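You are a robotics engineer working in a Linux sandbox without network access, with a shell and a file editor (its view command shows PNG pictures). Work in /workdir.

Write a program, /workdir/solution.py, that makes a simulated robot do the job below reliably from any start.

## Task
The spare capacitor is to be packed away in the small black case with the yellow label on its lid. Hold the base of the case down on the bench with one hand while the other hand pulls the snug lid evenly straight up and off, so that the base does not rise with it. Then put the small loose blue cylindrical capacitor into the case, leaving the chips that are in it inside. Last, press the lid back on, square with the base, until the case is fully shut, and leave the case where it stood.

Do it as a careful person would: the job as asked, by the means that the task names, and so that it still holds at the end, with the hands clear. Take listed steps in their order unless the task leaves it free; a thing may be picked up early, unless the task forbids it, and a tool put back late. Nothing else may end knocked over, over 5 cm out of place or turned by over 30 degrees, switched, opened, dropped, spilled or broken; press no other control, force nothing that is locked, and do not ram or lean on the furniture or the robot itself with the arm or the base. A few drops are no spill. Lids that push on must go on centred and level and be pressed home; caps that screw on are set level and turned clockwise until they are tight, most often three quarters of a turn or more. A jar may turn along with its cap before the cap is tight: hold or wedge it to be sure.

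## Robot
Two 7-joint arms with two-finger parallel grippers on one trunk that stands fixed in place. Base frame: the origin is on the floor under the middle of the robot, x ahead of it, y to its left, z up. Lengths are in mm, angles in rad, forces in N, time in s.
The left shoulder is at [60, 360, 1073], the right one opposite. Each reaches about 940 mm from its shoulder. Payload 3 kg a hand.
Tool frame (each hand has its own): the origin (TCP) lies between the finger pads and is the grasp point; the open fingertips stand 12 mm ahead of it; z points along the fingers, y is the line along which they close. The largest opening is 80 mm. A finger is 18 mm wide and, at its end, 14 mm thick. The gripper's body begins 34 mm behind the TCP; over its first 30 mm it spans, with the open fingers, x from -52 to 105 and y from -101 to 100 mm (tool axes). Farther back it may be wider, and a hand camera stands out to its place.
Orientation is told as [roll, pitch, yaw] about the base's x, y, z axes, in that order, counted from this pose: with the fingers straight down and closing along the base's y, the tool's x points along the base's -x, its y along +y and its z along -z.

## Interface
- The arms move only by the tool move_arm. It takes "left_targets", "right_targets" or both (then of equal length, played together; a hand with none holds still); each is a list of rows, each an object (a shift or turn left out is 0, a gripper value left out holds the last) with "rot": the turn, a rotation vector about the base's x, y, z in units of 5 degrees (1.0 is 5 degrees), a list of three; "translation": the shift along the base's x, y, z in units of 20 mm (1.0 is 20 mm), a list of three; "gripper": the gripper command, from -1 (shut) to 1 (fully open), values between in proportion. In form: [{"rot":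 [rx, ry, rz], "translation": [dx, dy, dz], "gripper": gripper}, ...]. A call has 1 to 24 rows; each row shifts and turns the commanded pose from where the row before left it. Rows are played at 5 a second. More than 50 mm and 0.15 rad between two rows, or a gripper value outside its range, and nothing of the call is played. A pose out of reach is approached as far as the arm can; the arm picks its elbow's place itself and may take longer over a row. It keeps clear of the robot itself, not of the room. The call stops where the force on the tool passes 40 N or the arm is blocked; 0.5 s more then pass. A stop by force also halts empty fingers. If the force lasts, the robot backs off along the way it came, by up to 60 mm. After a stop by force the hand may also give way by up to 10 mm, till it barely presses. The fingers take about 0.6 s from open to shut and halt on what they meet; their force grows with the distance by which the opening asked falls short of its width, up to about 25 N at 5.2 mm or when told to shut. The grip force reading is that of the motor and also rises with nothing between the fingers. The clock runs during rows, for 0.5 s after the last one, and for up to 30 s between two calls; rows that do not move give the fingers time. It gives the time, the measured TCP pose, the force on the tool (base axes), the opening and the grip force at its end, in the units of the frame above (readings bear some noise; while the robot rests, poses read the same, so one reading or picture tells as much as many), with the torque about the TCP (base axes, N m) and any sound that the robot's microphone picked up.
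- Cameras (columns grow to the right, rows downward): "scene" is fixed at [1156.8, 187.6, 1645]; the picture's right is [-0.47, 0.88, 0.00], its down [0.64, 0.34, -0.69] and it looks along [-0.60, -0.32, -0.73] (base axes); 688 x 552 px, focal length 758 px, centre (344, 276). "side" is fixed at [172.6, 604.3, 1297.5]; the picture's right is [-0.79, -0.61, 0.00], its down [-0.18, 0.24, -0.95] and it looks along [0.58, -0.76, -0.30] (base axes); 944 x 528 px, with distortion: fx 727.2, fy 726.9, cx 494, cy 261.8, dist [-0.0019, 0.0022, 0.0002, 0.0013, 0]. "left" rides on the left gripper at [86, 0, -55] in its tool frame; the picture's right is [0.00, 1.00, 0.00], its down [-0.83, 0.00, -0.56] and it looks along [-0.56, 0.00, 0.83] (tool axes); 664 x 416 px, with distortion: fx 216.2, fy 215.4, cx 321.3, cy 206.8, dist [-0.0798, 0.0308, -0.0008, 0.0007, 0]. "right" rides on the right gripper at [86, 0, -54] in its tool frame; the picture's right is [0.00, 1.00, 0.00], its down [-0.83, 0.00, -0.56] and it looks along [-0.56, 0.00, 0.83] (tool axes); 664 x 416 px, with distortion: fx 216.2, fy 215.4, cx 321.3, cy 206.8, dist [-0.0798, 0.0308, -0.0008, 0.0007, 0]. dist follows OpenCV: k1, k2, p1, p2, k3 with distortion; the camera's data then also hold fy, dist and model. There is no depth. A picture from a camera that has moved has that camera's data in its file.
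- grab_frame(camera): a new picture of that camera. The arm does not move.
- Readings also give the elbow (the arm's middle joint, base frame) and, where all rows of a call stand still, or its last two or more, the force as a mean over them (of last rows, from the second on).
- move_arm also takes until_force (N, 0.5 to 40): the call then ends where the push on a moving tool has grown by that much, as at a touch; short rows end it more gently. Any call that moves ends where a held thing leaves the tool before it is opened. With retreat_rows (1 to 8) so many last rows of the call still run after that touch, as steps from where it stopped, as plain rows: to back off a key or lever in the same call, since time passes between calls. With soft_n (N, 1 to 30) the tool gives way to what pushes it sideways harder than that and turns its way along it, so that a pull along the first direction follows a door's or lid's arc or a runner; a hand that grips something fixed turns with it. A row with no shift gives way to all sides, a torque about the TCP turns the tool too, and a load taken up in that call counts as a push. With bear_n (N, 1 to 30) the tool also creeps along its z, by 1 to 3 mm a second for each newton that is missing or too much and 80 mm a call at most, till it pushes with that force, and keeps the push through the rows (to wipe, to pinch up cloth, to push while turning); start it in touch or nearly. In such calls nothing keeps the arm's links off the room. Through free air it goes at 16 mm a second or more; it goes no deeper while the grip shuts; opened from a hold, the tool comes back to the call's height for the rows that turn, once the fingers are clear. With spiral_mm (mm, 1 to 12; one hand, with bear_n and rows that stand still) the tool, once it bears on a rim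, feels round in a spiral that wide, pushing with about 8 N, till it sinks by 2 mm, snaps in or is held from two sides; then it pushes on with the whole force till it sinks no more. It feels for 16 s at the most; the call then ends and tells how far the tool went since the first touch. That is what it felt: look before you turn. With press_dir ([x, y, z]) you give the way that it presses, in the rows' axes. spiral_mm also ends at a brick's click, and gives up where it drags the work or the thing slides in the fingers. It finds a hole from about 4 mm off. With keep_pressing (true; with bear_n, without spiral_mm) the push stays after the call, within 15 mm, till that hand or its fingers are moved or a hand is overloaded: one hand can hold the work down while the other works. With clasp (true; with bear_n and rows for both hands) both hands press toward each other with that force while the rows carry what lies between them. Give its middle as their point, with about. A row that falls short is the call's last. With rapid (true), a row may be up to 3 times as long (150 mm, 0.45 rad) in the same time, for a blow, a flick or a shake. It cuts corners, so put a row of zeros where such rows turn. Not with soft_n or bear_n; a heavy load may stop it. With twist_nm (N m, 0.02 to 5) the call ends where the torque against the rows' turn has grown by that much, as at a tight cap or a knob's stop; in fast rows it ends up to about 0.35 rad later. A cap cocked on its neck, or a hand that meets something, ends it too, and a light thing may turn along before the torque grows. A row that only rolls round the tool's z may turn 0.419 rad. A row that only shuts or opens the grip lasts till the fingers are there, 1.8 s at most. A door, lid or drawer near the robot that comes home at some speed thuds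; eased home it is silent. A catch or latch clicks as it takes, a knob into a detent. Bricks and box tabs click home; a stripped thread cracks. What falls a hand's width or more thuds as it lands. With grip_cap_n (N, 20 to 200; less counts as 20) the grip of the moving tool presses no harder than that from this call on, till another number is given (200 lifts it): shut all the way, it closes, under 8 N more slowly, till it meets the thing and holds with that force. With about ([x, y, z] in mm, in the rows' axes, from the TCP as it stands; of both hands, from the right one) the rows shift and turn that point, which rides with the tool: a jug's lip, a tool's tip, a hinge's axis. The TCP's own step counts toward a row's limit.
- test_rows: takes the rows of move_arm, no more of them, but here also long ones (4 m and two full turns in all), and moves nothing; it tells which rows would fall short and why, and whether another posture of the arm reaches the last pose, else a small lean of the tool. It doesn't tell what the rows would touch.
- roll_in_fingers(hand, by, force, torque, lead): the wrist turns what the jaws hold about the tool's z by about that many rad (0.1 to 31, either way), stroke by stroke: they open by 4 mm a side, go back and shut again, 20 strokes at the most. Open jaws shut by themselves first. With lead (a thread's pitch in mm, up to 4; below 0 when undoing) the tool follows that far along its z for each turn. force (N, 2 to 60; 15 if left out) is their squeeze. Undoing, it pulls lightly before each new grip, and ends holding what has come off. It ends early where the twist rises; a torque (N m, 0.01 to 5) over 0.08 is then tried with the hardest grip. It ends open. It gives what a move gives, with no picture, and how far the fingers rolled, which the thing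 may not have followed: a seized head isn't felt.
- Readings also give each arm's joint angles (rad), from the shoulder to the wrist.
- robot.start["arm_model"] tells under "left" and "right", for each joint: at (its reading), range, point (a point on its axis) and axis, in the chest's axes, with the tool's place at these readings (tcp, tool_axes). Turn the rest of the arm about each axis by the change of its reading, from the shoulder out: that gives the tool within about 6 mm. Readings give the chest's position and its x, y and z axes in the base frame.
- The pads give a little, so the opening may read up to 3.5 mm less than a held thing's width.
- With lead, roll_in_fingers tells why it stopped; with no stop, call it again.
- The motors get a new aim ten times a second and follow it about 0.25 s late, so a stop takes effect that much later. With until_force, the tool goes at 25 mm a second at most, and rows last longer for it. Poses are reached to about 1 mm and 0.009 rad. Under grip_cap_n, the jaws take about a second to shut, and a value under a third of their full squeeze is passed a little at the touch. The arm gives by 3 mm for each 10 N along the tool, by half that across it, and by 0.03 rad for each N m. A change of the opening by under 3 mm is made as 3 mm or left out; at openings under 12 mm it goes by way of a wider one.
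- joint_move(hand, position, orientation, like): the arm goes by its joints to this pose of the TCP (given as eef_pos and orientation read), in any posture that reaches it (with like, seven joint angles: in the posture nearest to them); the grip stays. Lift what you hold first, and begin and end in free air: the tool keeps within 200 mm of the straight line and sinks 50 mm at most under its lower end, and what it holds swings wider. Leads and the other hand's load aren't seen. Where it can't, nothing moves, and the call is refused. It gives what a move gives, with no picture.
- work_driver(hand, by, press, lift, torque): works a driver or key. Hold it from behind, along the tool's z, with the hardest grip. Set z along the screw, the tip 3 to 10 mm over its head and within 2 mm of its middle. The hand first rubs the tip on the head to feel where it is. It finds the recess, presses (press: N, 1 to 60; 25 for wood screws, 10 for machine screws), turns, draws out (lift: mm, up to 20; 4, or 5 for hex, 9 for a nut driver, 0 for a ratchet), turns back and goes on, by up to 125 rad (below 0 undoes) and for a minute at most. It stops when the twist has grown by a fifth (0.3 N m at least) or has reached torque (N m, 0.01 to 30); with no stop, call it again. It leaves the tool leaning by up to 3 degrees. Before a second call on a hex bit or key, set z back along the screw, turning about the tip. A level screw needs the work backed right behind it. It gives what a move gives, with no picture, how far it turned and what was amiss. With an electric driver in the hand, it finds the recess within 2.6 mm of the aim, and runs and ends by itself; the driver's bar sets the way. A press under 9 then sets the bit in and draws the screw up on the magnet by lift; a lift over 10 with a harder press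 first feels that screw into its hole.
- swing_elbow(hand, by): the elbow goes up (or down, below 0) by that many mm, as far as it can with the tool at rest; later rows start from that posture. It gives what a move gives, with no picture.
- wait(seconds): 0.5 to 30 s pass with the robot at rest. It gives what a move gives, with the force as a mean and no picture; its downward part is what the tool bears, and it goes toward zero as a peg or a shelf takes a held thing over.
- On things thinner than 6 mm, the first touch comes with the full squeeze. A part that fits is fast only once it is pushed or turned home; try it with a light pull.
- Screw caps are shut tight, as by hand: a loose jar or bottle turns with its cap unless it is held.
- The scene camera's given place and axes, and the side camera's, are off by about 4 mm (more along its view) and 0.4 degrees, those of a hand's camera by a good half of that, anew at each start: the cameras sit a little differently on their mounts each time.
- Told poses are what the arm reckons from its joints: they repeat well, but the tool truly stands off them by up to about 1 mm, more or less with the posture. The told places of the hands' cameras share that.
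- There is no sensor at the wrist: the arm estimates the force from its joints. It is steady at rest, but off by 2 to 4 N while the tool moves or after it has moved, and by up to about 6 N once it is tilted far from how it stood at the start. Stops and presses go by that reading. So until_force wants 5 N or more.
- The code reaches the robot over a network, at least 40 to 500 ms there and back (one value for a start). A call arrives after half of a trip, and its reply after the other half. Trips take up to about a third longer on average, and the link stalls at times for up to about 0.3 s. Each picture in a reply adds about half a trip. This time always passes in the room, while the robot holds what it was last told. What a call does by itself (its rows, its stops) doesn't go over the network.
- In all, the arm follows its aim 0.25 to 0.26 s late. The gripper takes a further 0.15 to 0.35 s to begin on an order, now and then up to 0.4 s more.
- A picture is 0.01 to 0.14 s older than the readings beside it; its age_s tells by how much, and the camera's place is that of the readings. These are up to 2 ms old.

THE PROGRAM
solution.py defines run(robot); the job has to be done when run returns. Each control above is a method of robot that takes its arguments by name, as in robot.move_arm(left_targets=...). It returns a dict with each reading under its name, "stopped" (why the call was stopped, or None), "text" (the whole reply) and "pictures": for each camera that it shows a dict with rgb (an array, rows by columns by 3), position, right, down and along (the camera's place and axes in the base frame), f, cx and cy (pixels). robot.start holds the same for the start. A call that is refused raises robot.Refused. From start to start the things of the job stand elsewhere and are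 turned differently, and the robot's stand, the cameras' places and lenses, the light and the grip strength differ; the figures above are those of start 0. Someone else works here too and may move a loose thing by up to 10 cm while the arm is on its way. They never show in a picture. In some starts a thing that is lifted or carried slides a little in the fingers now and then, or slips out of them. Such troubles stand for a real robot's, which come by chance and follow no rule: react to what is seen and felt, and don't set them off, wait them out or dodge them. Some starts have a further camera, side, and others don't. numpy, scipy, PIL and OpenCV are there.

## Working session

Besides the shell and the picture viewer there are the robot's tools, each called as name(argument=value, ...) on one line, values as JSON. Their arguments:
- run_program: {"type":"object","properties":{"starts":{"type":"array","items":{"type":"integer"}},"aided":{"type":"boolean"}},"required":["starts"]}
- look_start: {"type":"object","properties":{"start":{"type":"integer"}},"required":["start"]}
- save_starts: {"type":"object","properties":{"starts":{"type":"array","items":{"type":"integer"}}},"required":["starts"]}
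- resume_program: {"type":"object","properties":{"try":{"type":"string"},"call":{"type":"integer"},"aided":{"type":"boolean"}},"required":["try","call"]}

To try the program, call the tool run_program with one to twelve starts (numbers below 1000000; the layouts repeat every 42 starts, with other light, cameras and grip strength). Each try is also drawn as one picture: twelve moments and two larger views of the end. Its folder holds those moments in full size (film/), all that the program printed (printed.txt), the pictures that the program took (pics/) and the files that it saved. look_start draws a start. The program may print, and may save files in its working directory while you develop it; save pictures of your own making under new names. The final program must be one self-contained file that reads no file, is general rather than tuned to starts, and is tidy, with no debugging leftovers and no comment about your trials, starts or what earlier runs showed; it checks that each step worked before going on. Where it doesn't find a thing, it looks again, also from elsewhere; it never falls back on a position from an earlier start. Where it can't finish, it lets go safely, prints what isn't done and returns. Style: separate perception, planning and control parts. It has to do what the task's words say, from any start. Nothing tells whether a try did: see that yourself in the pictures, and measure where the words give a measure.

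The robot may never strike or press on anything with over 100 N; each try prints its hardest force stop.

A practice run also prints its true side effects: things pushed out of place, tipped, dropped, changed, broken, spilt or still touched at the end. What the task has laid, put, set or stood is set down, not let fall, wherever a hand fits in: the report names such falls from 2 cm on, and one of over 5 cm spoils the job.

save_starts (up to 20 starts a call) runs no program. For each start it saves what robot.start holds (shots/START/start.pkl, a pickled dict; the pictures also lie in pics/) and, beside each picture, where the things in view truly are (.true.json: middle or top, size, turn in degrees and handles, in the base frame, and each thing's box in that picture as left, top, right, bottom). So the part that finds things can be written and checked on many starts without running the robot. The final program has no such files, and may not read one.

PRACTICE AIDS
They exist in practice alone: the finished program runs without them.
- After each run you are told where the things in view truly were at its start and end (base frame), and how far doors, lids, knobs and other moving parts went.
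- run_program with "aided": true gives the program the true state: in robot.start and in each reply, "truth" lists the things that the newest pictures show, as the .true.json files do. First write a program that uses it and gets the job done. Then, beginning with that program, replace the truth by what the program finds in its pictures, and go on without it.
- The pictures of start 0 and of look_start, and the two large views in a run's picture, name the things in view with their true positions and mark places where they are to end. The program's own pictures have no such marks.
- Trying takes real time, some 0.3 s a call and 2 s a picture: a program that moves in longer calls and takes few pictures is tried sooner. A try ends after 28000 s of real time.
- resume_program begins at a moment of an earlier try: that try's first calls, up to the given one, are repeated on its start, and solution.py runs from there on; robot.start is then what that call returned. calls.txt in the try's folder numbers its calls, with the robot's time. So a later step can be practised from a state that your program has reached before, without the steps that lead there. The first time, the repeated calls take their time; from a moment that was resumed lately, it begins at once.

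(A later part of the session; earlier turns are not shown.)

```bash
cd /workdir; ls; ls src runs; wc -l src/*; cat src/a_head.py
```

```text
cond.py
exp1.py
exp2.py
exp3.py
exp4.py
fit2d.py
geo.py
lib0.py
m1.py
mont.py
pics
plan_test.py
runs
see_test.py
shots
solution.py
src
start0
tab.py
v
runs:
003_start21
004_start21
005_start21
006_start20

src:
a_head.py
b_see.py
c_plan.py
  105 src/a_head.py
  363 src/b_see.py
  190 src/c_plan.py
  658 total
"""Pack the spare capacitor into the black chip case.

The left hand takes the lid and keeps it. The right hand holds the base down
while the lid comes off, fetches the capacitor, and holds the base again while
the lid is pressed home. Lengths are in mm, angles in rad, forces in N.
"""
from collections import namedtuple

import cv2
import numpy as np
from scipy.spatial.transform import Rotation

# The things. The case's frame stands on the bench under its middle, with x
# across the case and y along it.
BASE_SIZE = np.array([57.0, 98.0, 40.0])
LID_SIZE = np.array([58.0, 99.0, 12.0])
LABEL_SIZE = np.array([41.0, 18.4])
LABEL_OFFSET = 21.6
WALL = 3.0
FOAM_TOP = 28.0
CHIP_TOP = 32.0
CAN_RADIUS = 5.0
CAN_LENGTH = 16.0
LEAD_LENGTH = 14.0

HANDS = ("left", "right")
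UP = np.array([0.0, 0.0, 1.0])


class Failure(Exception):
    """A step could not be done."""


# =============================================================================
# Geometry
# =============================================================================

class Pose:
    """A place p and axes R (as columns)."""

    def __init__(self, p, R=np.eye(3)):
        self.p = np.array(p, float)
        self.R = np.array(R, float)

    def __matmul__(self, other):
        return Pose(self.p + self.R @ other.p, self.R @ other.R)

    def inverse(self):
        return Pose(-self.p @ self.R, self.R.T)

    def apply(self, points):
        return np.asarray(points) @ self.R.T + self.p

    def local(self, points):
        return (np.asarray(points) - self.p) @ self.R

    def shifted(self, shift):
        return Pose(self.p + shift, self.R)

    def raised(self, height):
        return self.shifted(height * UP)

    @property
    def yaw(self):
        return np.arctan2(self.R[1, 0], self.R[0, 0])

    @property
    def tilt(self):
        return np.arccos(np.clip(self.R[2, 2], -1, 1))


def turn(vector):
    return Rotation.from_rotvec(vector).as_matrix()


def turn_between(start, end):
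    return Rotation.from_matrix(end @ start.T).as_rotvec()


def flat_pose(p, yaw):
    return Pose(p, turn(yaw * UP))


def wrap(angle, period=2 * np.pi):
    return (angle + period / 2) % period - period / 2


def norm(vectors):
    return np.linalg.norm(vectors, axis=-1)


def grid(*axes):
    return np.stack(np.meshgrid(*axes, indexing="ij"), -1).reshape(-1, len(axes))


def box_distance(points, centre, size):
    """Signed distance of points from a box that is square with their frame."""
    beyond = np.abs(points - centre) - np.asarray(size) / 2
    return norm(np.maximum(beyond, 0)) + np.minimum(beyond.max(-1), 0)


Capacitor = namedtuple("Capacitor", "centre yaw leads")
Capacitor.__doc__ = "The can's middle, its axis, and the side of its leads (+1, -1, 0 if unseen)."
```

```bash
cd /workdir; cat src/b_see.py
```

```text
# =============================================================================
# Perception
# =============================================================================

WHITE = 200.0
# How far a camera may sit off its told place (mm), axes (rad) and how far blur
# may move an edge in its pictures (px).
HAND_MOUNT_SPREAD = np.array([1.8, 1.8, 1.8, 0.004, 0.004, 0.004, 0.3])
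FIXED_MOUNT_SPREAD = np.array([3.5, 3.5, 6.0, 0.007, 0.007, 0.007, 0.3])
ARM_SPREAD = np.array([0.4, 0.4, 0.4])
EDGE_NOISE = 0.6


def nudged(pose, change):
    return pose @ Pose(change[:3], turn(change[3:6]))


class View:
    """A white-balanced picture with its camera. mounts holds the cameras' corrections."""

    def __init__(self, camera, picture, mounts):
        self.camera = camera
        self.mounts = mounts
        u, _, vt = np.linalg.svd(np.stack([picture[k] for k in ("right", "down", "along")], 1))
        self.told = Pose(picture["position"], u @ vt)
        self.focal = np.array([picture["f"], picture.get("fy", picture["f"])], float)
        self.centre = np.array([picture["cx"], picture["cy"]], float)
        self.dist = np.array(picture.get("dist", np.zeros(5)), float)
        rgb = np.asarray(picture["rgb"], np.float32)[..., :3]
        sample = rgb[::3, ::3].reshape(-1, 3)
        pale = sample[np.ptp(sample, axis=1) <= 0.25 * sample.max(1)]
        level = pale.sum(1)
        white = np.median(pale[level >= np.percentile(level, 80)], axis=0)
        self.rgb = rgb * (WHITE / np.maximum(white, 1))
        self.light = self.rgb.max(2)
        self.size = np.array(rgb.shape[1::-1])

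    @property
    def mount(self):
        return self.mounts.get(self.camera, np.zeros(7))

    @property
    def pose(self):
        return nudged(self.told, self.mount)

    def distort(self, xy):
        k1, k2, p1, p2, k3 = self.dist
        x, y = xy[..., 0], xy[..., 1]
        r2 = x * x + y * y
        gain = 1 + r2 * (k1 + r2 * (k2 + r2 * k3))
        return np.stack([x * gain + 2 * p1 * x * y + p2 * (r2 + 2 * x * x),
                         y * gain + 2 * p2 * x * y + p1 * (r2 + 2 * y * y)], -1)

    def project(self, points, pose=None):
        """Pixels of points; those far out of view land far outside the picture."""
        local = (pose or self.pose).local(points)
        xy = local[..., :2] / np.maximum(local[..., 2:], 1e-3)
        wild = (norm(xy) > 2.2)[..., None]
        return np.where(wild, -1e4, self.distort(np.where(wild, 0, xy)) * self.focal + self.centre)

    def rays(self, pixels):
        seen = (np.asarray(pixels, float) - self.centre) / self.focal
        xy = seen.copy()
        for _ in range(25):
            xy += 0.5 * np.clip(seen - self.distort(xy), -0.2, 0.2)
        rays = np.concatenate([xy, np.ones_like(xy[..., :1])], -1) @ self.pose.R.T
        return rays / norm(rays)[..., None]

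    def on_plane(self, pixels, height):
        """Where pixels lie on a level plane; very far off if they miss it."""
        rays, origin = self.rays(pixels), self.pose.p
        return origin + rays * (max(origin[2] - height, 1.0) / np.maximum(-rays[..., 2:], 1e-4))

    def covers(self, pixels, margin=0):
        return ((pixels >= margin) & (pixels <= self.size - 1 - margin)).all(-1)

    def sample(self, image, pixels):
        """The image at the pixels, interpolated; zero outside the picture."""
        flat = np.asarray(pixels, np.float32).reshape(-1, 2)
        rows = -(-len(flat) // 1024)
        padded = np.resize(flat, (max(rows, 1), 1024, 2))
        values = cv2.remap(image, padded, None, cv2.INTER_LINEAR, borderValue=0)
        return values.reshape(-1)[:len(flat)].reshape(np.shape(pixels)[:-1])

    def scale(self, point):
        """Pixels for a millimetre at a point."""
        ray = point - self.pose.p
        across = np.linalg.svd(ray[None])[2][1:]
        pixels = self.project(np.vstack([point, point + across]))
        return max(np.sqrt(abs(np.linalg.det(pixels[1:] - pixels[0]))), 1e-3)

    def yellow(self):
        r, g, b = np.moveaxis(self.rgb, -1, 0)
        return (np.minimum(r, g) - b > 0.3 * r) & (g > 0.7 * r) & (g < 1.1 * r) & (r > 0.3 * WHITE)

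    def blue(self):
        """How strongly each pixel has the can's deep blue rather than a lighter, greener one."""
        r, g, b = np.moveaxis(cv2.GaussianBlur(self.rgb, (0, 0), 0.6), -1, 0)
        return np.minimum(b - r, b - g - 0.8 * (g - r))

    def pink(self):
        r, g, b = np.moveaxis(cv2.GaussianBlur(self.rgb, (0, 0), 0.8), -1, 0)
        return ((r - g > 0.16 * r) & (r - g > 8) & (b > 0.95 * g) & (b < r)).astype(np.float32)

    def bare(self):
        """The pixels that show nothing but the pale bench, shadows included."""
        rgb = cv2.medianBlur(self.rgb, 3)
        light = rgb.max(2)
        return ((light > 0.58 * WHITE) & (np.ptp(rgb, axis=2) < 0.16 * light)).astype(np.float32)


def blobs(mask, least):
    """The pixels (column, row) of each connected patch of a mask."""
    count, labels, stats, _ = cv2.connectedComponentsWithStats(mask.astype(np.uint8))
    for i in range(1, count):
        x, y, w, h, area = stats[i]
        if area >= least:
            yield np.argwhere(labels[y:y + h, x:x + w] == i)[:, ::-1] + [x, y]


# ---- The black case: outlines fitted to the edges in the pictures ----

def box_edges(size, bottom, skip=None):
    """Edges of a box as (middle, half of the edge, normals of its two faces)."""
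    centre = (bottom + size[2] / 2) * UP
    axes = np.eye(3)
    edges = []
    for k in range(3):
        for signs in grid([-1, 1], [-1, 1]):
            normals = signs[:, None] * np.delete(axes, k, 0)
            if skip is None or normals[1, 2] != skip:
                edges.append((centre + normals.sum(0) * size / 2, axes[k] * size[k] / 2, normals))
    return edges


BASE_SHAPE = box_edges(BASE_SIZE, 0)
LID_SHAPE = box_edges(LID_SIZE, BASE_SIZE[2])
CASE_SHAPE = box_edges(BASE_SIZE, 0, skip=1) + box_edges(LID_SIZE, BASE_SIZE[2], skip=-1)


def outline(view, camera, shape, pose):
    """Points on a shape's outline: in its own frame, in the picture, and their outward normals."""
    eye = pose.local(camera.p)
    points, along, outward = [], [], []
    for middle, half, normals in shape:
        facing = normals @ (eye - middle)
        if facing[0] * facing[1] < 0:
            ends = view.project(pose.apply([middle - half, middle + half]), camera)
            count = int(np.clip(norm(ends[1] - ends[0]) / 3, 2, 14))
            points += [middle + t * half for t in np.linspace(-0.85, 0.85, count)]
            along += [half / norm(half)] * count
            outward += [normals.sum(0)] * count
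    if not points:
        return np.zeros((0, 3)), np.zeros((0, 2)), np.zeros((0, 2))
    points = np.array(points)
    pixels, ahead, beside = (view.project(pose.apply(points + 0.2 * np.array(d)), camera)
                             for d in (0, along, outward))
    normal = (ahead - pixels)[:, ::-1] * [1, -1]
    normal *= np.sign((normal * (beside - pixels)).sum(1))[:, None] / np.maximum(norm(normal), 1e-9)[:, None]
    shown = view.covers(pixels, 4)
    return points[shown], pixels[shown], normal[shown]


def find_edges(view, pixels, normals, width):
    """How far along each normal black gives way to a brighter ground; nan where it does not."""
    steps = np.arange(-width - 3, width + 3.1, 0.5)
    profile = view.sample(view.light, pixels[:, None] + steps[:, None] * normals[:, None])
    level = (profile[:, :-2] + profile[:, 1:-1] + profile[:, 2:]) / 3
    inside, outside = level[:, :-10], level[:, 10:]
    contrast = np.where((inside < 0.36 * WHITE) & (outside > 1.8 * inside + 0.1 * WHITE), outside - inside, 0)
    best = (contrast * (1 - 0.3 * (steps[6:-6] / width) ** 2)).argmax(1)
    rows = np.arange(len(pixels))
    dark, rise = inside[rows, best], contrast[rows, best]
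    window = profile[rows[:, None], best[:, None] + np.arange(2, 11)]
    share = np.clip((window - dark[:, None]) / np.maximum(rise, 1)[:, None], 0, 1)
    return np.where(rise > 0, steps[best + 6] + 2.25 - 0.5 * share.sum(1), np.nan)


def agreement(view, shape, pose, within=1.5):
    """The share of a shape's outline that lies on edges in the picture."""
    _, pixels, normals = outline(view, view.pose, shape, pose)
    if len(pixels) < 8:
        return 0.0
    return float(np.mean(np.abs(find_edges(view, pixels, normals, within + 1.5)) <= within))


def fit_outline(views, shape, guess, spread, widths=(6, 4, 2.5), calibrate=False):
    """Move a pose, within spread (6 values), till the shape's outline lies on the edges.

    With calibrate, the cameras' mounts are fitted along with it and kept.
    """
    cameras = sorted({view.camera for view in views}) if calibrate else []
    spreads = ([np.asarray(spread, float)] + [ARM_SPREAD] * len(views)
               + [HAND_MOUNT_SPREAD if camera in HANDS else FIXED_MOUNT_SPREAD for camera in cameras])
    cuts = np.cumsum([len(s) for s in spreads])[:-1]
    spreads = np.concatenate(spreads)

    def unpack(x):
        change, *rest = np.split(x * spreads, cuts)
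        mounts = {**views[0].mounts, **dict(zip(cameras, rest[len(views):]))}
        used = [mounts.get(view.camera, np.zeros(7)) for view in views]
        placed = [nudged(view.told, mount).shifted(shift) for view, mount, shift in zip(views, used, rest)]
        return nudged(guess, change), placed, [mount[6] for mount in used], mounts

    def residuals(x, matches):
        pose, placed, blur, _ = unpack(x)
        return np.concatenate([
            ((view.project(pose.apply(points), camera) - found) * normals).sum(1) + bias
            for view, camera, bias, (points, found, normals) in zip(views, placed, blur, matches)]) / EDGE_NOISE

    x = np.zeros(len(spreads))
    if calibrate:
        x[-7 * len(cameras):] = np.concatenate([views[0].mounts.get(c, np.zeros(7)) for c in cameras])
        x /= spreads
    for width in widths:
        pose, placed, _, _ = unpack(x)
        matches = []
        for view, camera in zip(views, placed):
            points, pixels, normals = outline(view, camera, shape, pose)
            offset = find_edges(view, pixels, normals, width)
            hit = np.isfinite(offset)
            matches.append((points[hit], pixels[hit] + offset[hit, None] * normals[hit], normals[hit]))
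        error = residuals(x, matches)
        slope = np.stack([(residuals(x + 0.01 * unit, matches) - error) / 0.01 for unit in np.eye(len(x))], 1)
        step = np.zeros(len(x))
        for tolerance in np.geomspace(width, 0.6, 6) / EDGE_NOISE:
            weighted = slope.T / (1 + ((error + slope @ step) / tolerance) ** 2) ** 2
            step = -np.linalg.solve(weighted @ slope + np.eye(len(x)), weighted @ error + x)
        x += step
    pose, _, _, mounts = unpack(x)
    views[0].mounts.update(mounts)
    return pose


def find_labels(view):
    """Yellow patches on a black ground."""
    mask = cv2.morphologyEx(view.yellow().astype(np.uint8), cv2.MORPH_CLOSE, np.ones((3, 3), np.uint8))
    for pixels in blobs(mask, 12):
        middle = pixels.mean(0)
        hull = cv2.convexHull(pixels.astype(np.float32))[:, 0]
        around = hull + (hull - middle) * (0.15 + 2.0 / np.maximum(norm(hull - middle), 1))[:, None]
        if np.median(view.sample(view.light, around)) < 0.4 * WHITE:
            yield hull


def poses_from_label(view, hull, height):
    """The two poses of the case that a label at this height allows; none if its size is wrong."""
    flat = view.on_plane(hull, height)[:, :2]
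    origin = flat.mean(0)
    corners = cv2.boxPoints(cv2.minAreaRect((flat - origin).astype(np.float32)))
    short, long = sorted(np.diff(corners[:3], axis=0), key=norm)
    if not (0.7 < norm(long) / LABEL_SIZE[0] < 1.3 and 0.45 < norm(short) / LABEL_SIZE[1] < 1.6):
        return []
    middle = np.append(origin + corners.mean(0), height - BASE_SIZE[2] - LID_SIZE[2])
    label = flat_pose(middle, wrap(np.arctan2(long[1], long[0]), np.pi))
    return [label @ Pose([0, side * LABEL_OFFSET, 0]) for side in (-1, 1)]


def find_case(views):
    """The shut case, from its label as two cameras see it; None if they do not."""
    labels = [(view, hull, view.rays((hull.min(0) + hull.max(0)) / 2))
              for view in views for hull in find_labels(view)]
    guesses = []
    for i, (view, hull, ray) in enumerate(labels):
        for other, other_hull, other_ray in labels[:i]:
            if norm(np.cross(ray, other_ray)) < 0.25:
                continue
            far = np.linalg.lstsq(np.stack([ray, -other_ray], 1), other.pose.p - view.pose.p, rcond=None)[0]
            points = np.array([view.pose.p + far[0] * ray, other.pose.p + far[1] * other_ray])
            if far.min() > 0 and norm(points[0] - points[1]) < 25:
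                height = points[:, 2].mean()
                guesses += poses_from_label(view, hull, height) + poses_from_label(other, other_hull, height)
    if not guesses:
        return None
    guess = max(guesses, key=lambda pose: sum(agreement(view, CASE_SHAPE, pose, 5) for view in views))
    case = fit_outline(views, CASE_SHAPE, guess, [15, 15, 15, 1e-6, 1e-6, 0.15], (12, 8, 5, 2.5), calibrate=True)
    return case if sorted(agreement(view, CASE_SHAPE, case) for view in views)[-2] > 0.5 else None


# ---- The capacitor ----

def can_points(x, y, yaw, height):
    ring = np.linspace(0, 2 * np.pi, 20, endpoint=False)
    local = [(end * CAN_LENGTH / 2, CAN_RADIUS * np.cos(a), CAN_RADIUS * np.sin(a))
             for end in (-1, 1) for a in ring]
    return flat_pose([x, y, height], yaw).apply(local)


def fit_can(view, pixels, height):
    """The lying can whose outline matches a blue patch: centre, yaw and misfit (mm)."""
    angles = np.linspace(0, 2 * np.pi, 24, endpoint=False)
    directions = np.stack([np.cos(angles), np.sin(angles)])
    seen = (pixels @ directions).max(0)
    start = view.on_plane((pixels.min(0) + pixels.max(0)) / 2, height)

    def misfit(x):
        return (view.project(can_points(*x[:3], height)) @ directions).max(0) + x[3] - seen

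    fits = []
    for yaw in np.arange(4) * np.pi / 4:
        x = np.array([start[0], start[1], yaw, 0.0])
        for _ in range(8):
            error = misfit(x)
            slope = np.stack([(misfit(x + 0.02 * unit) - error) / 0.02 for unit in np.eye(4)], 1)
            x -= np.clip(np.linalg.solve(slope.T @ slope + np.diag([0.1, 0.1, 2.0, 0.1]), slope.T @ error),
                         [-3, -3, -0.4, -3], [3, 3, 0.4, 3])
        error = misfit(x)
        fits.append((np.sqrt(np.mean(error ** 2)), x))
    error, x = min(fits, key=lambda fit: fit[0])
    return np.array([x[0], x[1], height]), x[2], error / view.scale(start), x[3] / view.scale(start)


def lead_side(view, centre, yaw):
    """At which end of the can two thin wires stand out from the ground; 0 if unclear."""
    if view.scale(centre) < 1.2:
        return 0
    can, strength = flat_pose(centre, yaw), []
    for side in (1, -1):
        best = 0.0
        for slant in np.linspace(-0.2, 0.2, 5):
            along, across = np.meshgrid(np.arange(14, 21.0), np.arange(-7, 7.1, 0.5), indexing="ij")
            patch = np.stack([side * along, across + slant * along, 0 * along], -1)
            profile = np.median(view.sample(view.light, view.project(can.apply(patch))), axis=0)
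            ridge = np.abs(profile[3:-3] - (profile[:-6] + profile[6:]) / 2)
            best = max(best, np.minimum(ridge[:-10], ridge[10:]).max())
        strength.append(best)
    if max(strength) < 8 or max(strength) < 2.5 * min(strength):
        return 0
    return 1 if strength[0] > strength[1] else -1


def find_cans(view, height):
    """Blue patches with the size and outline of the can lying at this height."""
    blue = view.blue()
    weak = ((blue > 11) & (blue > 0.07 * view.light)).astype(np.uint8)
    for patch in blobs(cv2.dilate(weak, np.ones((5, 5), np.uint8)), 30):
        patch = patch[weak[patch[:, 1], patch[:, 0]] > 0]
        values = blue[patch[:, 1], patch[:, 0]]
        peak = np.percentile(values, 85)
        pixels = patch[values > 0.4 * peak].astype(float)
        place = view.on_plane(pixels.mean(0), height)
        if peak < 18 or len(pixels) < 8 or norm(place - SHOULDER["right"]) > 1300:
            continue
        area = cv2.contourArea(cv2.convexHull(pixels.astype(np.float32))) / view.scale(place) ** 2
        if 45 < area < 300 and view.covers(pixels, 2).all():
            centre, yaw, misfit, swell = fit_can(view, pixels, height)
            if misfit < 1.3 and abs(swell) < 1.0 + 1.2 / view.scale(place):
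                yield Capacitor(centre, yaw, lead_side(view, centre, yaw))


def find_capacitor(views, bench):
    """The blue can that lies by itself on a bright ground, from the closest view; or None."""
    ring = np.array([(r * np.cos(a), r * np.sin(a), -CAN_RADIUS)
                     for r in (16, 22, 30) for a in np.linspace(0, 2 * np.pi, 16, endpoint=False)])
    found = []
    for view in views:
        for can in find_cans(view, bench + CAN_RADIUS):
            alone = np.mean(view.sample(view.light, view.project(can.centre + ring)) > 0.5 * WHITE)
            if alone > 0.45:
                found.append((alone * view.scale(can.centre) ** 0.5, can))
    return max(found, key=lambda item: item[0])[1] if found else None
```

```bash
cd /workdir; cat src/c_plan.py; cat lib0.py
```

```text
# =============================================================================
# Planning
# =============================================================================

SHOULDER = {"left": np.array([60.0, 360.0, 1073.0]), "right": np.array([60.0, -360.0, 1073.0])}
WRIST_BACK, WRIST_ASIDE = 207.0, 88.0
EASY_STRETCH, HOLD_STRETCH, FULL_STRETCH = 700.0, 713.5, 716.5
LAST_JOINT_RANGE = (-3.45, 1.88)
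SPIN_MIDDLE = {"left": np.radians(-65), "right": np.radians(65)}
FINGERS_DOWN = np.diag([-1.0, 1.0, -1.0])
PICK_OPENING = 24.0
RELEASE_OPENING = 19.0


def hand_axes(heading, pitch, roll=0.0):
    """Tool axes with the camera's side toward heading and raised by pitch."""
    angles = np.stack(np.broadcast_arrays(heading, roll, -np.asarray(pitch)), -1)
    return Rotation.from_euler("ZXY", angles).as_matrix() @ np.diag([1.0, -1.0, -1.0])


# The hands lean away from each other, so that both fit on the case at once.
# These poses are in the case's frame.
LID_GRIP = Pose([0, 2, 56.3], hand_axes(np.pi / 2, np.radians(-40)))
BASE_GRIP = Pose([0, -46, 24.5], hand_axes(np.pi / 2, np.radians(50)))


def finger_points(opening):
    points = []
    for z, half_width, thickness in ((12, 9, 14.5), (-6, 9, 16), (-20, 10, 22), (-34, 11, 27)):
        inner, outer = opening / 2, opening / 2 + thickness
        points.append(grid([-half_width, 0, half_width], [-outer, -inner, inner, outer], [z]))
    return np.concatenate(points)


def palm_points():
    across = np.linspace(-101, 101, 13)
    camera = [(97, -49), (110, -68), (89, -82), (76, -62), (55, -78)]
    ring = np.linspace(0, 2 * np.pi, 12, endpoint=False)
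    return np.concatenate([
        grid([-21, 0, 21], across, [-34]),
        grid([-28, 28], across, [-70, -105]),
        grid([-52], [-17, 0, 17], [-45, -81]),
        [(x, y, z) for x, z in camera for y in (-13, 13)],
        [(50 * np.cos(a), 50 * np.sin(a), z) for a in ring for z in (-110, -165)],
    ])


PALM = palm_points()


def stretch(hand, p, R):
    """The shortest distance from the shoulder to the wrist for a tool pose."""
    z = R[..., 2]
    arm = p - WRIST_BACK * z - SHOULDER[hand]
    along = (arm * z).sum(-1)
    return np.hypot(along, norm(arm - along[..., None] * z) - WRIST_ASIDE)


def last_joint_fits(hand, p, R):
    arm = p - SHOULDER[hand]
    angle = np.arctan2(-(arm * R[..., 1]).sum(-1), -(arm * R[..., 0]).sum(-1))
    angle = -angle if hand == "right" else angle
    low, high = LAST_JOINT_RANGE
    return (angle - low) % (2 * np.pi) <= high - low


def lean_and_spin(hand, R):
    """Split tool axes into a lean and a spin, unwound as the wrist allows."""
    axis = np.cross(-UP, R[:, 2])
    lean = axis / max(norm(axis), 1e-9) * np.arctan2(norm(axis), -R[2, 2])
    spin = Pose(np.zeros(3), turn(-lean) @ R @ FINGERS_DOWN).yaw
    return lean, SPIN_MIDDLE[hand] + wrap(spin - SPIN_MIDDLE[hand])


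def blend(hand, start, end, step):
    """Poses from start to end, at most step mm and a row's turn apart."""
    lean0, spin0 = lean_and_spin(hand, start.R)
    lean1, spin1 = lean_and_spin(hand, end.R)
    angle = norm(lean1 - lean0) + abs(spin1 - spin0)
    count = int(np.ceil(max(norm(end.p - start.p) / step, angle / 0.135, 1)))
    return [Pose(start.p + t * (end.p - start.p),
                 turn(lean0 + t * (lean1 - lean0)) @ turn((spin0 + t * (spin1 - spin0)) * UP)
                 @ FINGERS_DOWN)
            for t in np.arange(1, count + 1) / count]


def excess(value, limit):
    return np.maximum(value - limit, 0)


def plan_work_spot(case, capacitor):
    """The pose nearest to the case's own at which both hands can hold it."""
    moves = grid(np.arange(-44, 1, 2.0), np.arange(-160, 161, 8.0), np.radians(np.arange(-40, 41, 10)))
    cost = norm(moves[:, :2]) + 250 * np.abs(moves[:, 2])
    for dx, dy, dyaw in moves[np.argsort(cost)]:
        spot = flat_pose(case.p + [dx, dy, 0], case.yaw + dyaw)
        grips = {"left": spot @ LID_GRIP, "right": spot @ BASE_GRIP}
        if all(stretch(hand, grip.p, grip.R) <= HOLD_STRETCH and last_joint_fits(hand, grip.p, grip.R)
               for hand, grip in grips.items()):
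            return spot
    raise Failure("both hands cannot reach the case")


def pinch_point(pitch):
    """Where the can's middle comes to lie between pads that stand on the bench."""
    slope = abs(pitch)
    height = CAN_RADIUS - 1.0
    ahead = min(height / max(np.tan(slope), 1e-6), 18 * np.cos(slope))
    middle = (ahead - height * np.tan(slope)) / 2
    side = -1.0 if pitch >= 0 else 1.0
    level = np.array([np.cos(pitch), 0, np.sin(pitch)])
    up = np.array([np.sin(pitch), 0, -np.cos(pitch)])
    return np.array([9 * side, 0, 12]) - side * middle * level + height * up


def can_outline(pitch):
    """Points on the underside of the held can and its leads, in the tool's frame."""
    level = np.array([np.cos(pitch), 0, np.sin(pitch)])
    up = np.array([np.sin(pitch), 0, -np.cos(pitch)])
    ends = np.array([-1, 1])[:, None] * level
    return pinch_point(pitch) + np.concatenate([
        ends * CAN_LENGTH / 2 - CAN_RADIUS * up, ends * (CAN_LENGTH / 2 + LEAD_LENGTH) - 2.5 * up])


def plan_release(case, bed, pitch):
    """The best (cost, tool pose) that lays a can, picked at this pitch, on the bed.

    bed is the place along the case where the foam is free. The can is to lie
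    across the case, let go from as low as the chips allow.
    """
    side, skew, nod, roll = grid([0, np.pi], np.radians(np.arange(-24, 25, 6)),
                                 np.radians(np.arange(-20, 21, 5)), np.radians(np.arange(-12, 13, 4))).T
    R = hand_axes(case.yaw + side + skew, pitch + nod, roll)
    centre = pinch_point(pitch)

    def lowest(points):
        return (R[:, 2] @ (points - centre).T).min(1)

    can_low = lowest(can_outline(pitch))
    height = np.maximum.reduce([FOAM_TOP + 1.0 - can_low,
                                CHIP_TOP + 1.8 - lowest(finger_points(RELEASE_OPENING)),
                                BASE_SIZE[2] + 4.0 - lowest(PALM[np.abs(PALM[:, 0]) < 60]),
                                20.0 - lowest(PALM)])
    p = case.apply([0, bed, 0]) + height[:, None] * UP - R @ centre
    reach = stretch("right", p, R)
    fall = height + can_low - FOAM_TOP
    cost = ((fall / 5) ** 2 + (skew / np.radians(16)) ** 2 + (nod / np.radians(12)) ** 2
            + (roll / np.radians(8)) ** 2 + (excess(reach, EASY_STRETCH) / 10) ** 2)
    cost[(reach > FULL_STRETCH) | (fall > 12) | ~last_joint_fits("right", p, R)] = np.inf
    best = cost.argmin()
    return cost[best], Pose(p[best], R[best])


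Pick = namedtuple("Pick", "cost pose pitch skew")


def plan_picks(capacitor, case, bed, hazard):
    """Ways for the right hand to take the capacitor from the bench, best first.

    The jaws close across the can, or up to some skew off that where the arm's
    reach or an obstacle asks for it. hazard(points) prices the hand's points.
    """
    pitches = np.radians(np.arange(-25, 46, 5))
    skews = np.radians([0, -7, 7, -14, 14, -21, 21, -28, 28, -36, 36, -45, 45, -55, 55])
    side, skew, index, roll = grid([0, np.pi], skews, np.arange(len(pitches)),
                                   np.radians([0, -2.5, 2.5, -5, 5])).T
    index = index.astype(int)
    pitch = pitches[index]
    R = hand_axes(capacitor.yaw + side + skew, pitch, roll)
    fingers = finger_points(PICK_OPENING)
    centres = np.array([pinch_point(angle) for angle in pitches])[index]
    p = capacitor.centre - np.einsum("nij,nj->ni", R, centres)
    p[:, 2] = capacitor.centre[2] - CAN_RADIUS + 1.0 - (R[:, 2] @ fingers.T).min(1)
    reach = stretch("right", p, R)
    release = np.array([plan_release(case, bed, angle)[0] for angle in pitches])
    cost = ((skew / np.radians(14)) ** 2 + (pitch / np.radians(28)) ** 2 + (roll / np.radians(3)) ** 2
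            + excess(-pitch, 0) + (excess(reach, EASY_STRETCH) / 12) ** 2 + np.minimum(release[index], 50))
    usable = np.flatnonzero((reach <= FULL_STRETCH) & last_joint_fits("right", p, R))
    points = p[usable, None] + np.concatenate([fingers, PALM]) @ R[usable].transpose(0, 2, 1)
    cost[usable] += hazard(points)
    return [Pick(cost[i], Pose(p[i], R[i]), pitch[i], skew[i])
            for i in usable[np.argsort(cost[usable])][:40] if np.isfinite(cost[i])]


def case_hazard(case, points):
    """The price of bringing hand points near the open base."""
    gap = box_distance(case.local(points), BASE_SIZE * UP / 2, BASE_SIZE).min(-1)
    return np.where(gap < 3, np.inf, (excess(-gap, -11) / 4) ** 2)


import numpy as np, cv2, pickle
from scipy.spatial.transform import Rotation as Rot
R0=np.diag([-1.,1,-1])
def toolR(o): return Rot.from_euler('xyz',o).as_matrix()@R0
def ori(R): return Rot.from_matrix(R@R0).as_euler('xyz').tolist()
def frame(z,x):
    z=np.array(z,float); z/=np.linalg.norm(z); x=np.array(x,float); x-=z*(x@z); x/=np.linalg.norm(x)
    return np.stack([x,np.cross(z,x),z],1)
def slant(side,a,up):
    a=np.radians(a)
    return frame([0,-side*np.cos(a),-np.sin(a)],np.array([0,-side*np.sin(a),np.cos(a)])*(1 if up else -1))
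class Bot:
    def __init__(s,robot):
        s.r=robot; s.last=robot.start; s.n=0
    def pose(s,h): return np.array(s.last[h+'_eef_pos'],float),toolR(s.last[h+'_orientation'])
    def rows(s,h,p,R,n,g=None):
        p0,Ra=s.pose(h); d=(np.array(p)-p0)/n; w=Rot.from_matrix(R@Ra.T).as_rotvec()/n
        row={'translation':(d/20).tolist(),'rot':(np.degrees(w)/5).tolist()}
        if g is not None: row['gripper']=g
        return [dict(row) for _ in range(n)]
    def need(s,h,p,R,step):
        p0,Ra=s.pose(h)
        return max(1,int(np.ceil(max(np.linalg.norm(p-p0)/step,Rot.from_matrix(R@Ra.T).magnitude()/0.14))))
    def go(s,tag='',step=40,g=None,kw={},**T):
        n=max(s.need(h,np.array(p),R,step) for h,(p,R) in T.items())
        rows={h+'_targets':s.rows(h,p,R,n,g) for h,(p,R) in T.items()}
        for i in range(0,n,24):
            s.last=s.r.move_arm(**{k:v[i:i+24] for k,v in rows.items()},**kw)
            if s.last['stopped']: break
        s.show(tag,T)
    def show(s,tag,T={}):
        L=s.last; print('--',tag,'t',L['clock'],'stopped',L['stopped'],'pics',list(L.get('pictures',{})))
        for h in ('left','right'):
            e=''
            if h in T:
                p,R=s.pose(h); e='err %s rot %s'%(np.round(p-T[h][0],1),np.round(Rot.from_matrix(R@T[h][1].T).as_rotvec(),3))
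            print('  ',h,L[h+'_eef_pos'],'F',L[h+'_contact_force'],'M',L[h+'_ft_torque'],'open',L[h+'_opening'],L[h+'_grasp_force'],e)
        extra=[l for l in L['text'].split('\n') if not l.startswith(("left_","right_","chest","clock","left joints","right joints"))]
        if extra: print('   TEXT',extra)
        for t in L.get('truth',[]) if isinstance(L.get('truth',[]),list) else L['truth']['things']:
            if 'case' in t['name'] or 'capacitor' in t['name'] or 'chip' in t['name']: print('      ',t['name'],t['centre'],t.get('yaw'),t.get('tilt'),t.get('size'))
    def grip(s,h,g,n=1,**kw):
        s.last=s.r.move_arm(**{h+'_targets':[{'gripper':g}]*n},**kw); s.show('grip '+h)
    def test(s,tag,**T):
        n=1
        rows={h+'_targets':s.rows(h,p,R,n) for h,(p,R) in T.items()}
        r=s.r.test_rows(**rows); print('TEST',tag,r['text'])
    def pic(s,c):
        r=s.r.grab_frame(camera=c); return r['pictures'][c]
def truth(L,name):
    T=L['truth']; T=T if isinstance(T,list) else T['things']
    return [t for t in T if t['name']==name][0]
```

View /workdir/start0/pics/000_scene.png

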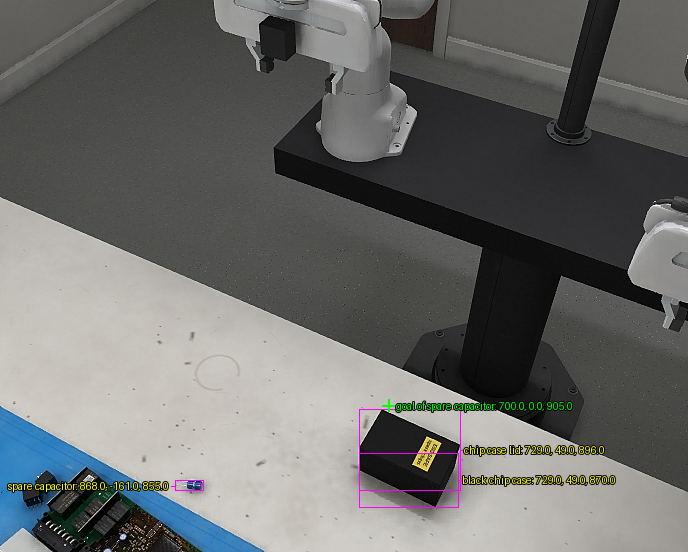

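```bash
cd /workdir; ls runs/003_start21/pics | head -100; cat mont.py; cat see_test.py; cat plan_test.py; cat runs/003_start21/calls.txt | head -60
```

```text
000_left.json
000_left.png
000_right.json
000_right.png
000_scene.json
000_scene.png
000_side.json
000_side.png
004_left.json
004_left.png
006_right.json
006_right.png
007_side.json
007_side.png
017_left.json
017_left.png
018_right.json
018_right.png
019_side.json
019_side.png
033_left.json
033_left.png
034_right.json
034_right.png
035_side.json
035_side.png
038_left.json
038_left.png
039_right.json
039_right.png
040_side.json
040_side.png
041_scene.json
041_scene.png
import sys, cv2, numpy as np
def mont(files, cols, out, w=None, labels=None):
    ims=[cv2.imread(f) if isinstance(f,str) else f for f in files]
    if w: ims=[cv2.resize(i,(w,int(i.shape[0]*w/i.shape[1])),interpolation=cv2.INTER_AREA if w<i.shape[1] else cv2.INTER_CUBIC) for i in ims]
    H=max(i.shape[0] for i in ims); W=max(i.shape[1] for i in ims)
    rows=(len(ims)+cols-1)//cols
    M=np.zeros((rows*H,cols*W,3),np.uint8)
    for k,i in enumerate(ims):
        r,c=divmod(k,cols); M[r*H:r*H+i.shape[0],c*W:c*W+i.shape[1]]=i
        if labels: cv2.putText(M,str(labels[k]),(c*W+4,r*H+16),0,0.55,(0,255,0),1,cv2.LINE_AA)
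    cv2.imwrite(out,M)
import json,time,pickle,sys
for f in ('a_head','b_see','c_plan'): exec(open(f'src/{f}.py').read())
np.set_printoptions(precision=1,suppress=True,linewidth=200)
E_=[]
for s in range(40):
    T={x['name']:x for x in json.load(open(f'shots/{s}/pics/000_scene.true.json'))['things']}
    d=pickle.load(open(f'shots/{s}/start.pkl','rb')); mounts={}
    t=time.time()
    views=[View(c,p,mounts) for c,p in d['pictures'].items() if c not in sys.argv[1:]]
    case=find_case(views); c=np.array(T['black chip case']['centre'])-[0,0,20]
    if case is None: print(s,'NO CASE',[len(list(find_labels(v))) for v in views]); continue
    t1=time.time()-t
    k=T['spare capacitor']; out=''; E_.append(case.p-c)
    for v in views:
        can=find_capacitor([v],case.p[2]); n=len(list(find_cans(v,case.p[2]+5)))
        if can is None: out+=f' | {v.camera} {n} -'; continue
        e=flat_pose(k['centre'],np.radians(k['yaw'])).local(can.centre)
        out+=f' | {v.camera} {n} {e[:2]} {np.degrees(wrap(can.yaw-np.radians(k["yaw"]),np.pi)):.0f}'
    print(s,case.p-c,'%.1f'%np.degrees(case.yaw),[round(agreement(v,CASE_SHAPE,case),1) for v in views],'%.1f %.1f'%(t1,time.time()-t),out)
print(np.mean(E_,0),np.std(E_,0))
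import json,time
exec(open('src/a_head.py').read()); exec(open('src/c_plan.py').read())
for s in range(40):
    T={x['name']:x for x in json.load(open(f'shots/{s}/pics/000_scene.true.json'))['things']}
    c=T['black chip case']['centre']; case=flat_pose([c[0],c[1],850],0)
    k=T['spare capacitor']; cap=Capacitor(np.array(k['centre']),np.radians(k['yaw']),0)
    t=time.time()
    spot=plan_work_spot(case,cap)
    P=plan_picks(cap,spot,0,lambda p:case_hazard(spot,p))
    if not P: print(s,'NONE'); continue
    b=P[0]; rc,rp=plan_release(spot,0,b.pitch)
    print(s,c[:2],'shift',(spot.p-case.p)[:2],'cap',k['centre'][:2],k['yaw'],'cost %.1f pitch %.0f skew %.0f roll %.1f spin %.0f wd %.0f | rel %.1f spin %.0f z %.0f wd %.0f t %.1f'%(b.cost,np.degrees(b.pitch),np.degrees(b.skew),np.degrees(np.arcsin(b.pose.R[2,1])),np.degrees(lean_and_spin('right',b.pose.R)[1]),stretch('right',b.pose.p,b.pose.R),rc,np.degrees(lean_and_spin('right',rp.R)[1]),rp.p[2],stretch('right',rp.p,rp.R),time.time()-t))
g=flat_pose([729,99,850],0)
for h,G in (('left',LID_GRIP),('right',BASE_GRIP)):
    P=g@G; arm=P.p-SHOULDER[h]; a=np.arctan2(-(arm*P.R[:,1]).sum(),-(arm*P.R[:,0]).sum()); print(h,-a if h=='right' else a)
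1 0.2 s test_rows
2 0.6 s test_rows
3 4.7 s move_arm
4 5.1 s grab_frame
5 5.5 s grab_frame
6 6.0 s grab_frame
7 7.6 s move_arm
8 9.0 s move_arm
9 9.3 s test_rows
10 9.6 s test_rows
11 9.9 s test_rows
12 10.2 s test_rows
13 12.4 s move_arm
14 14.0 s move_arm
15 14.3 s grab_frame
16 14.8 s grab_frame
17 15.3 s grab_frame
18 17.6 s move_arm
19 19.8 s move_arm
20 20.9 s move_arm
21 22.2 s move_arm
22 23.2 s move_arm
23 24.4 s move_arm
24 25.6 s move_arm
25 26.7 s move_arm
26 27.9 s move_arm
27 29.1 s move_arm
28 29.4 s grab_frame
29 29.8 s grab_frame
30 30.3 s grab_frame
31 32.5 s move_arm
32 32.8 s grab_frame
33 33.2 s grab_frame
34 33.7 s grab_frame
35 34.2 s grab_frame
```

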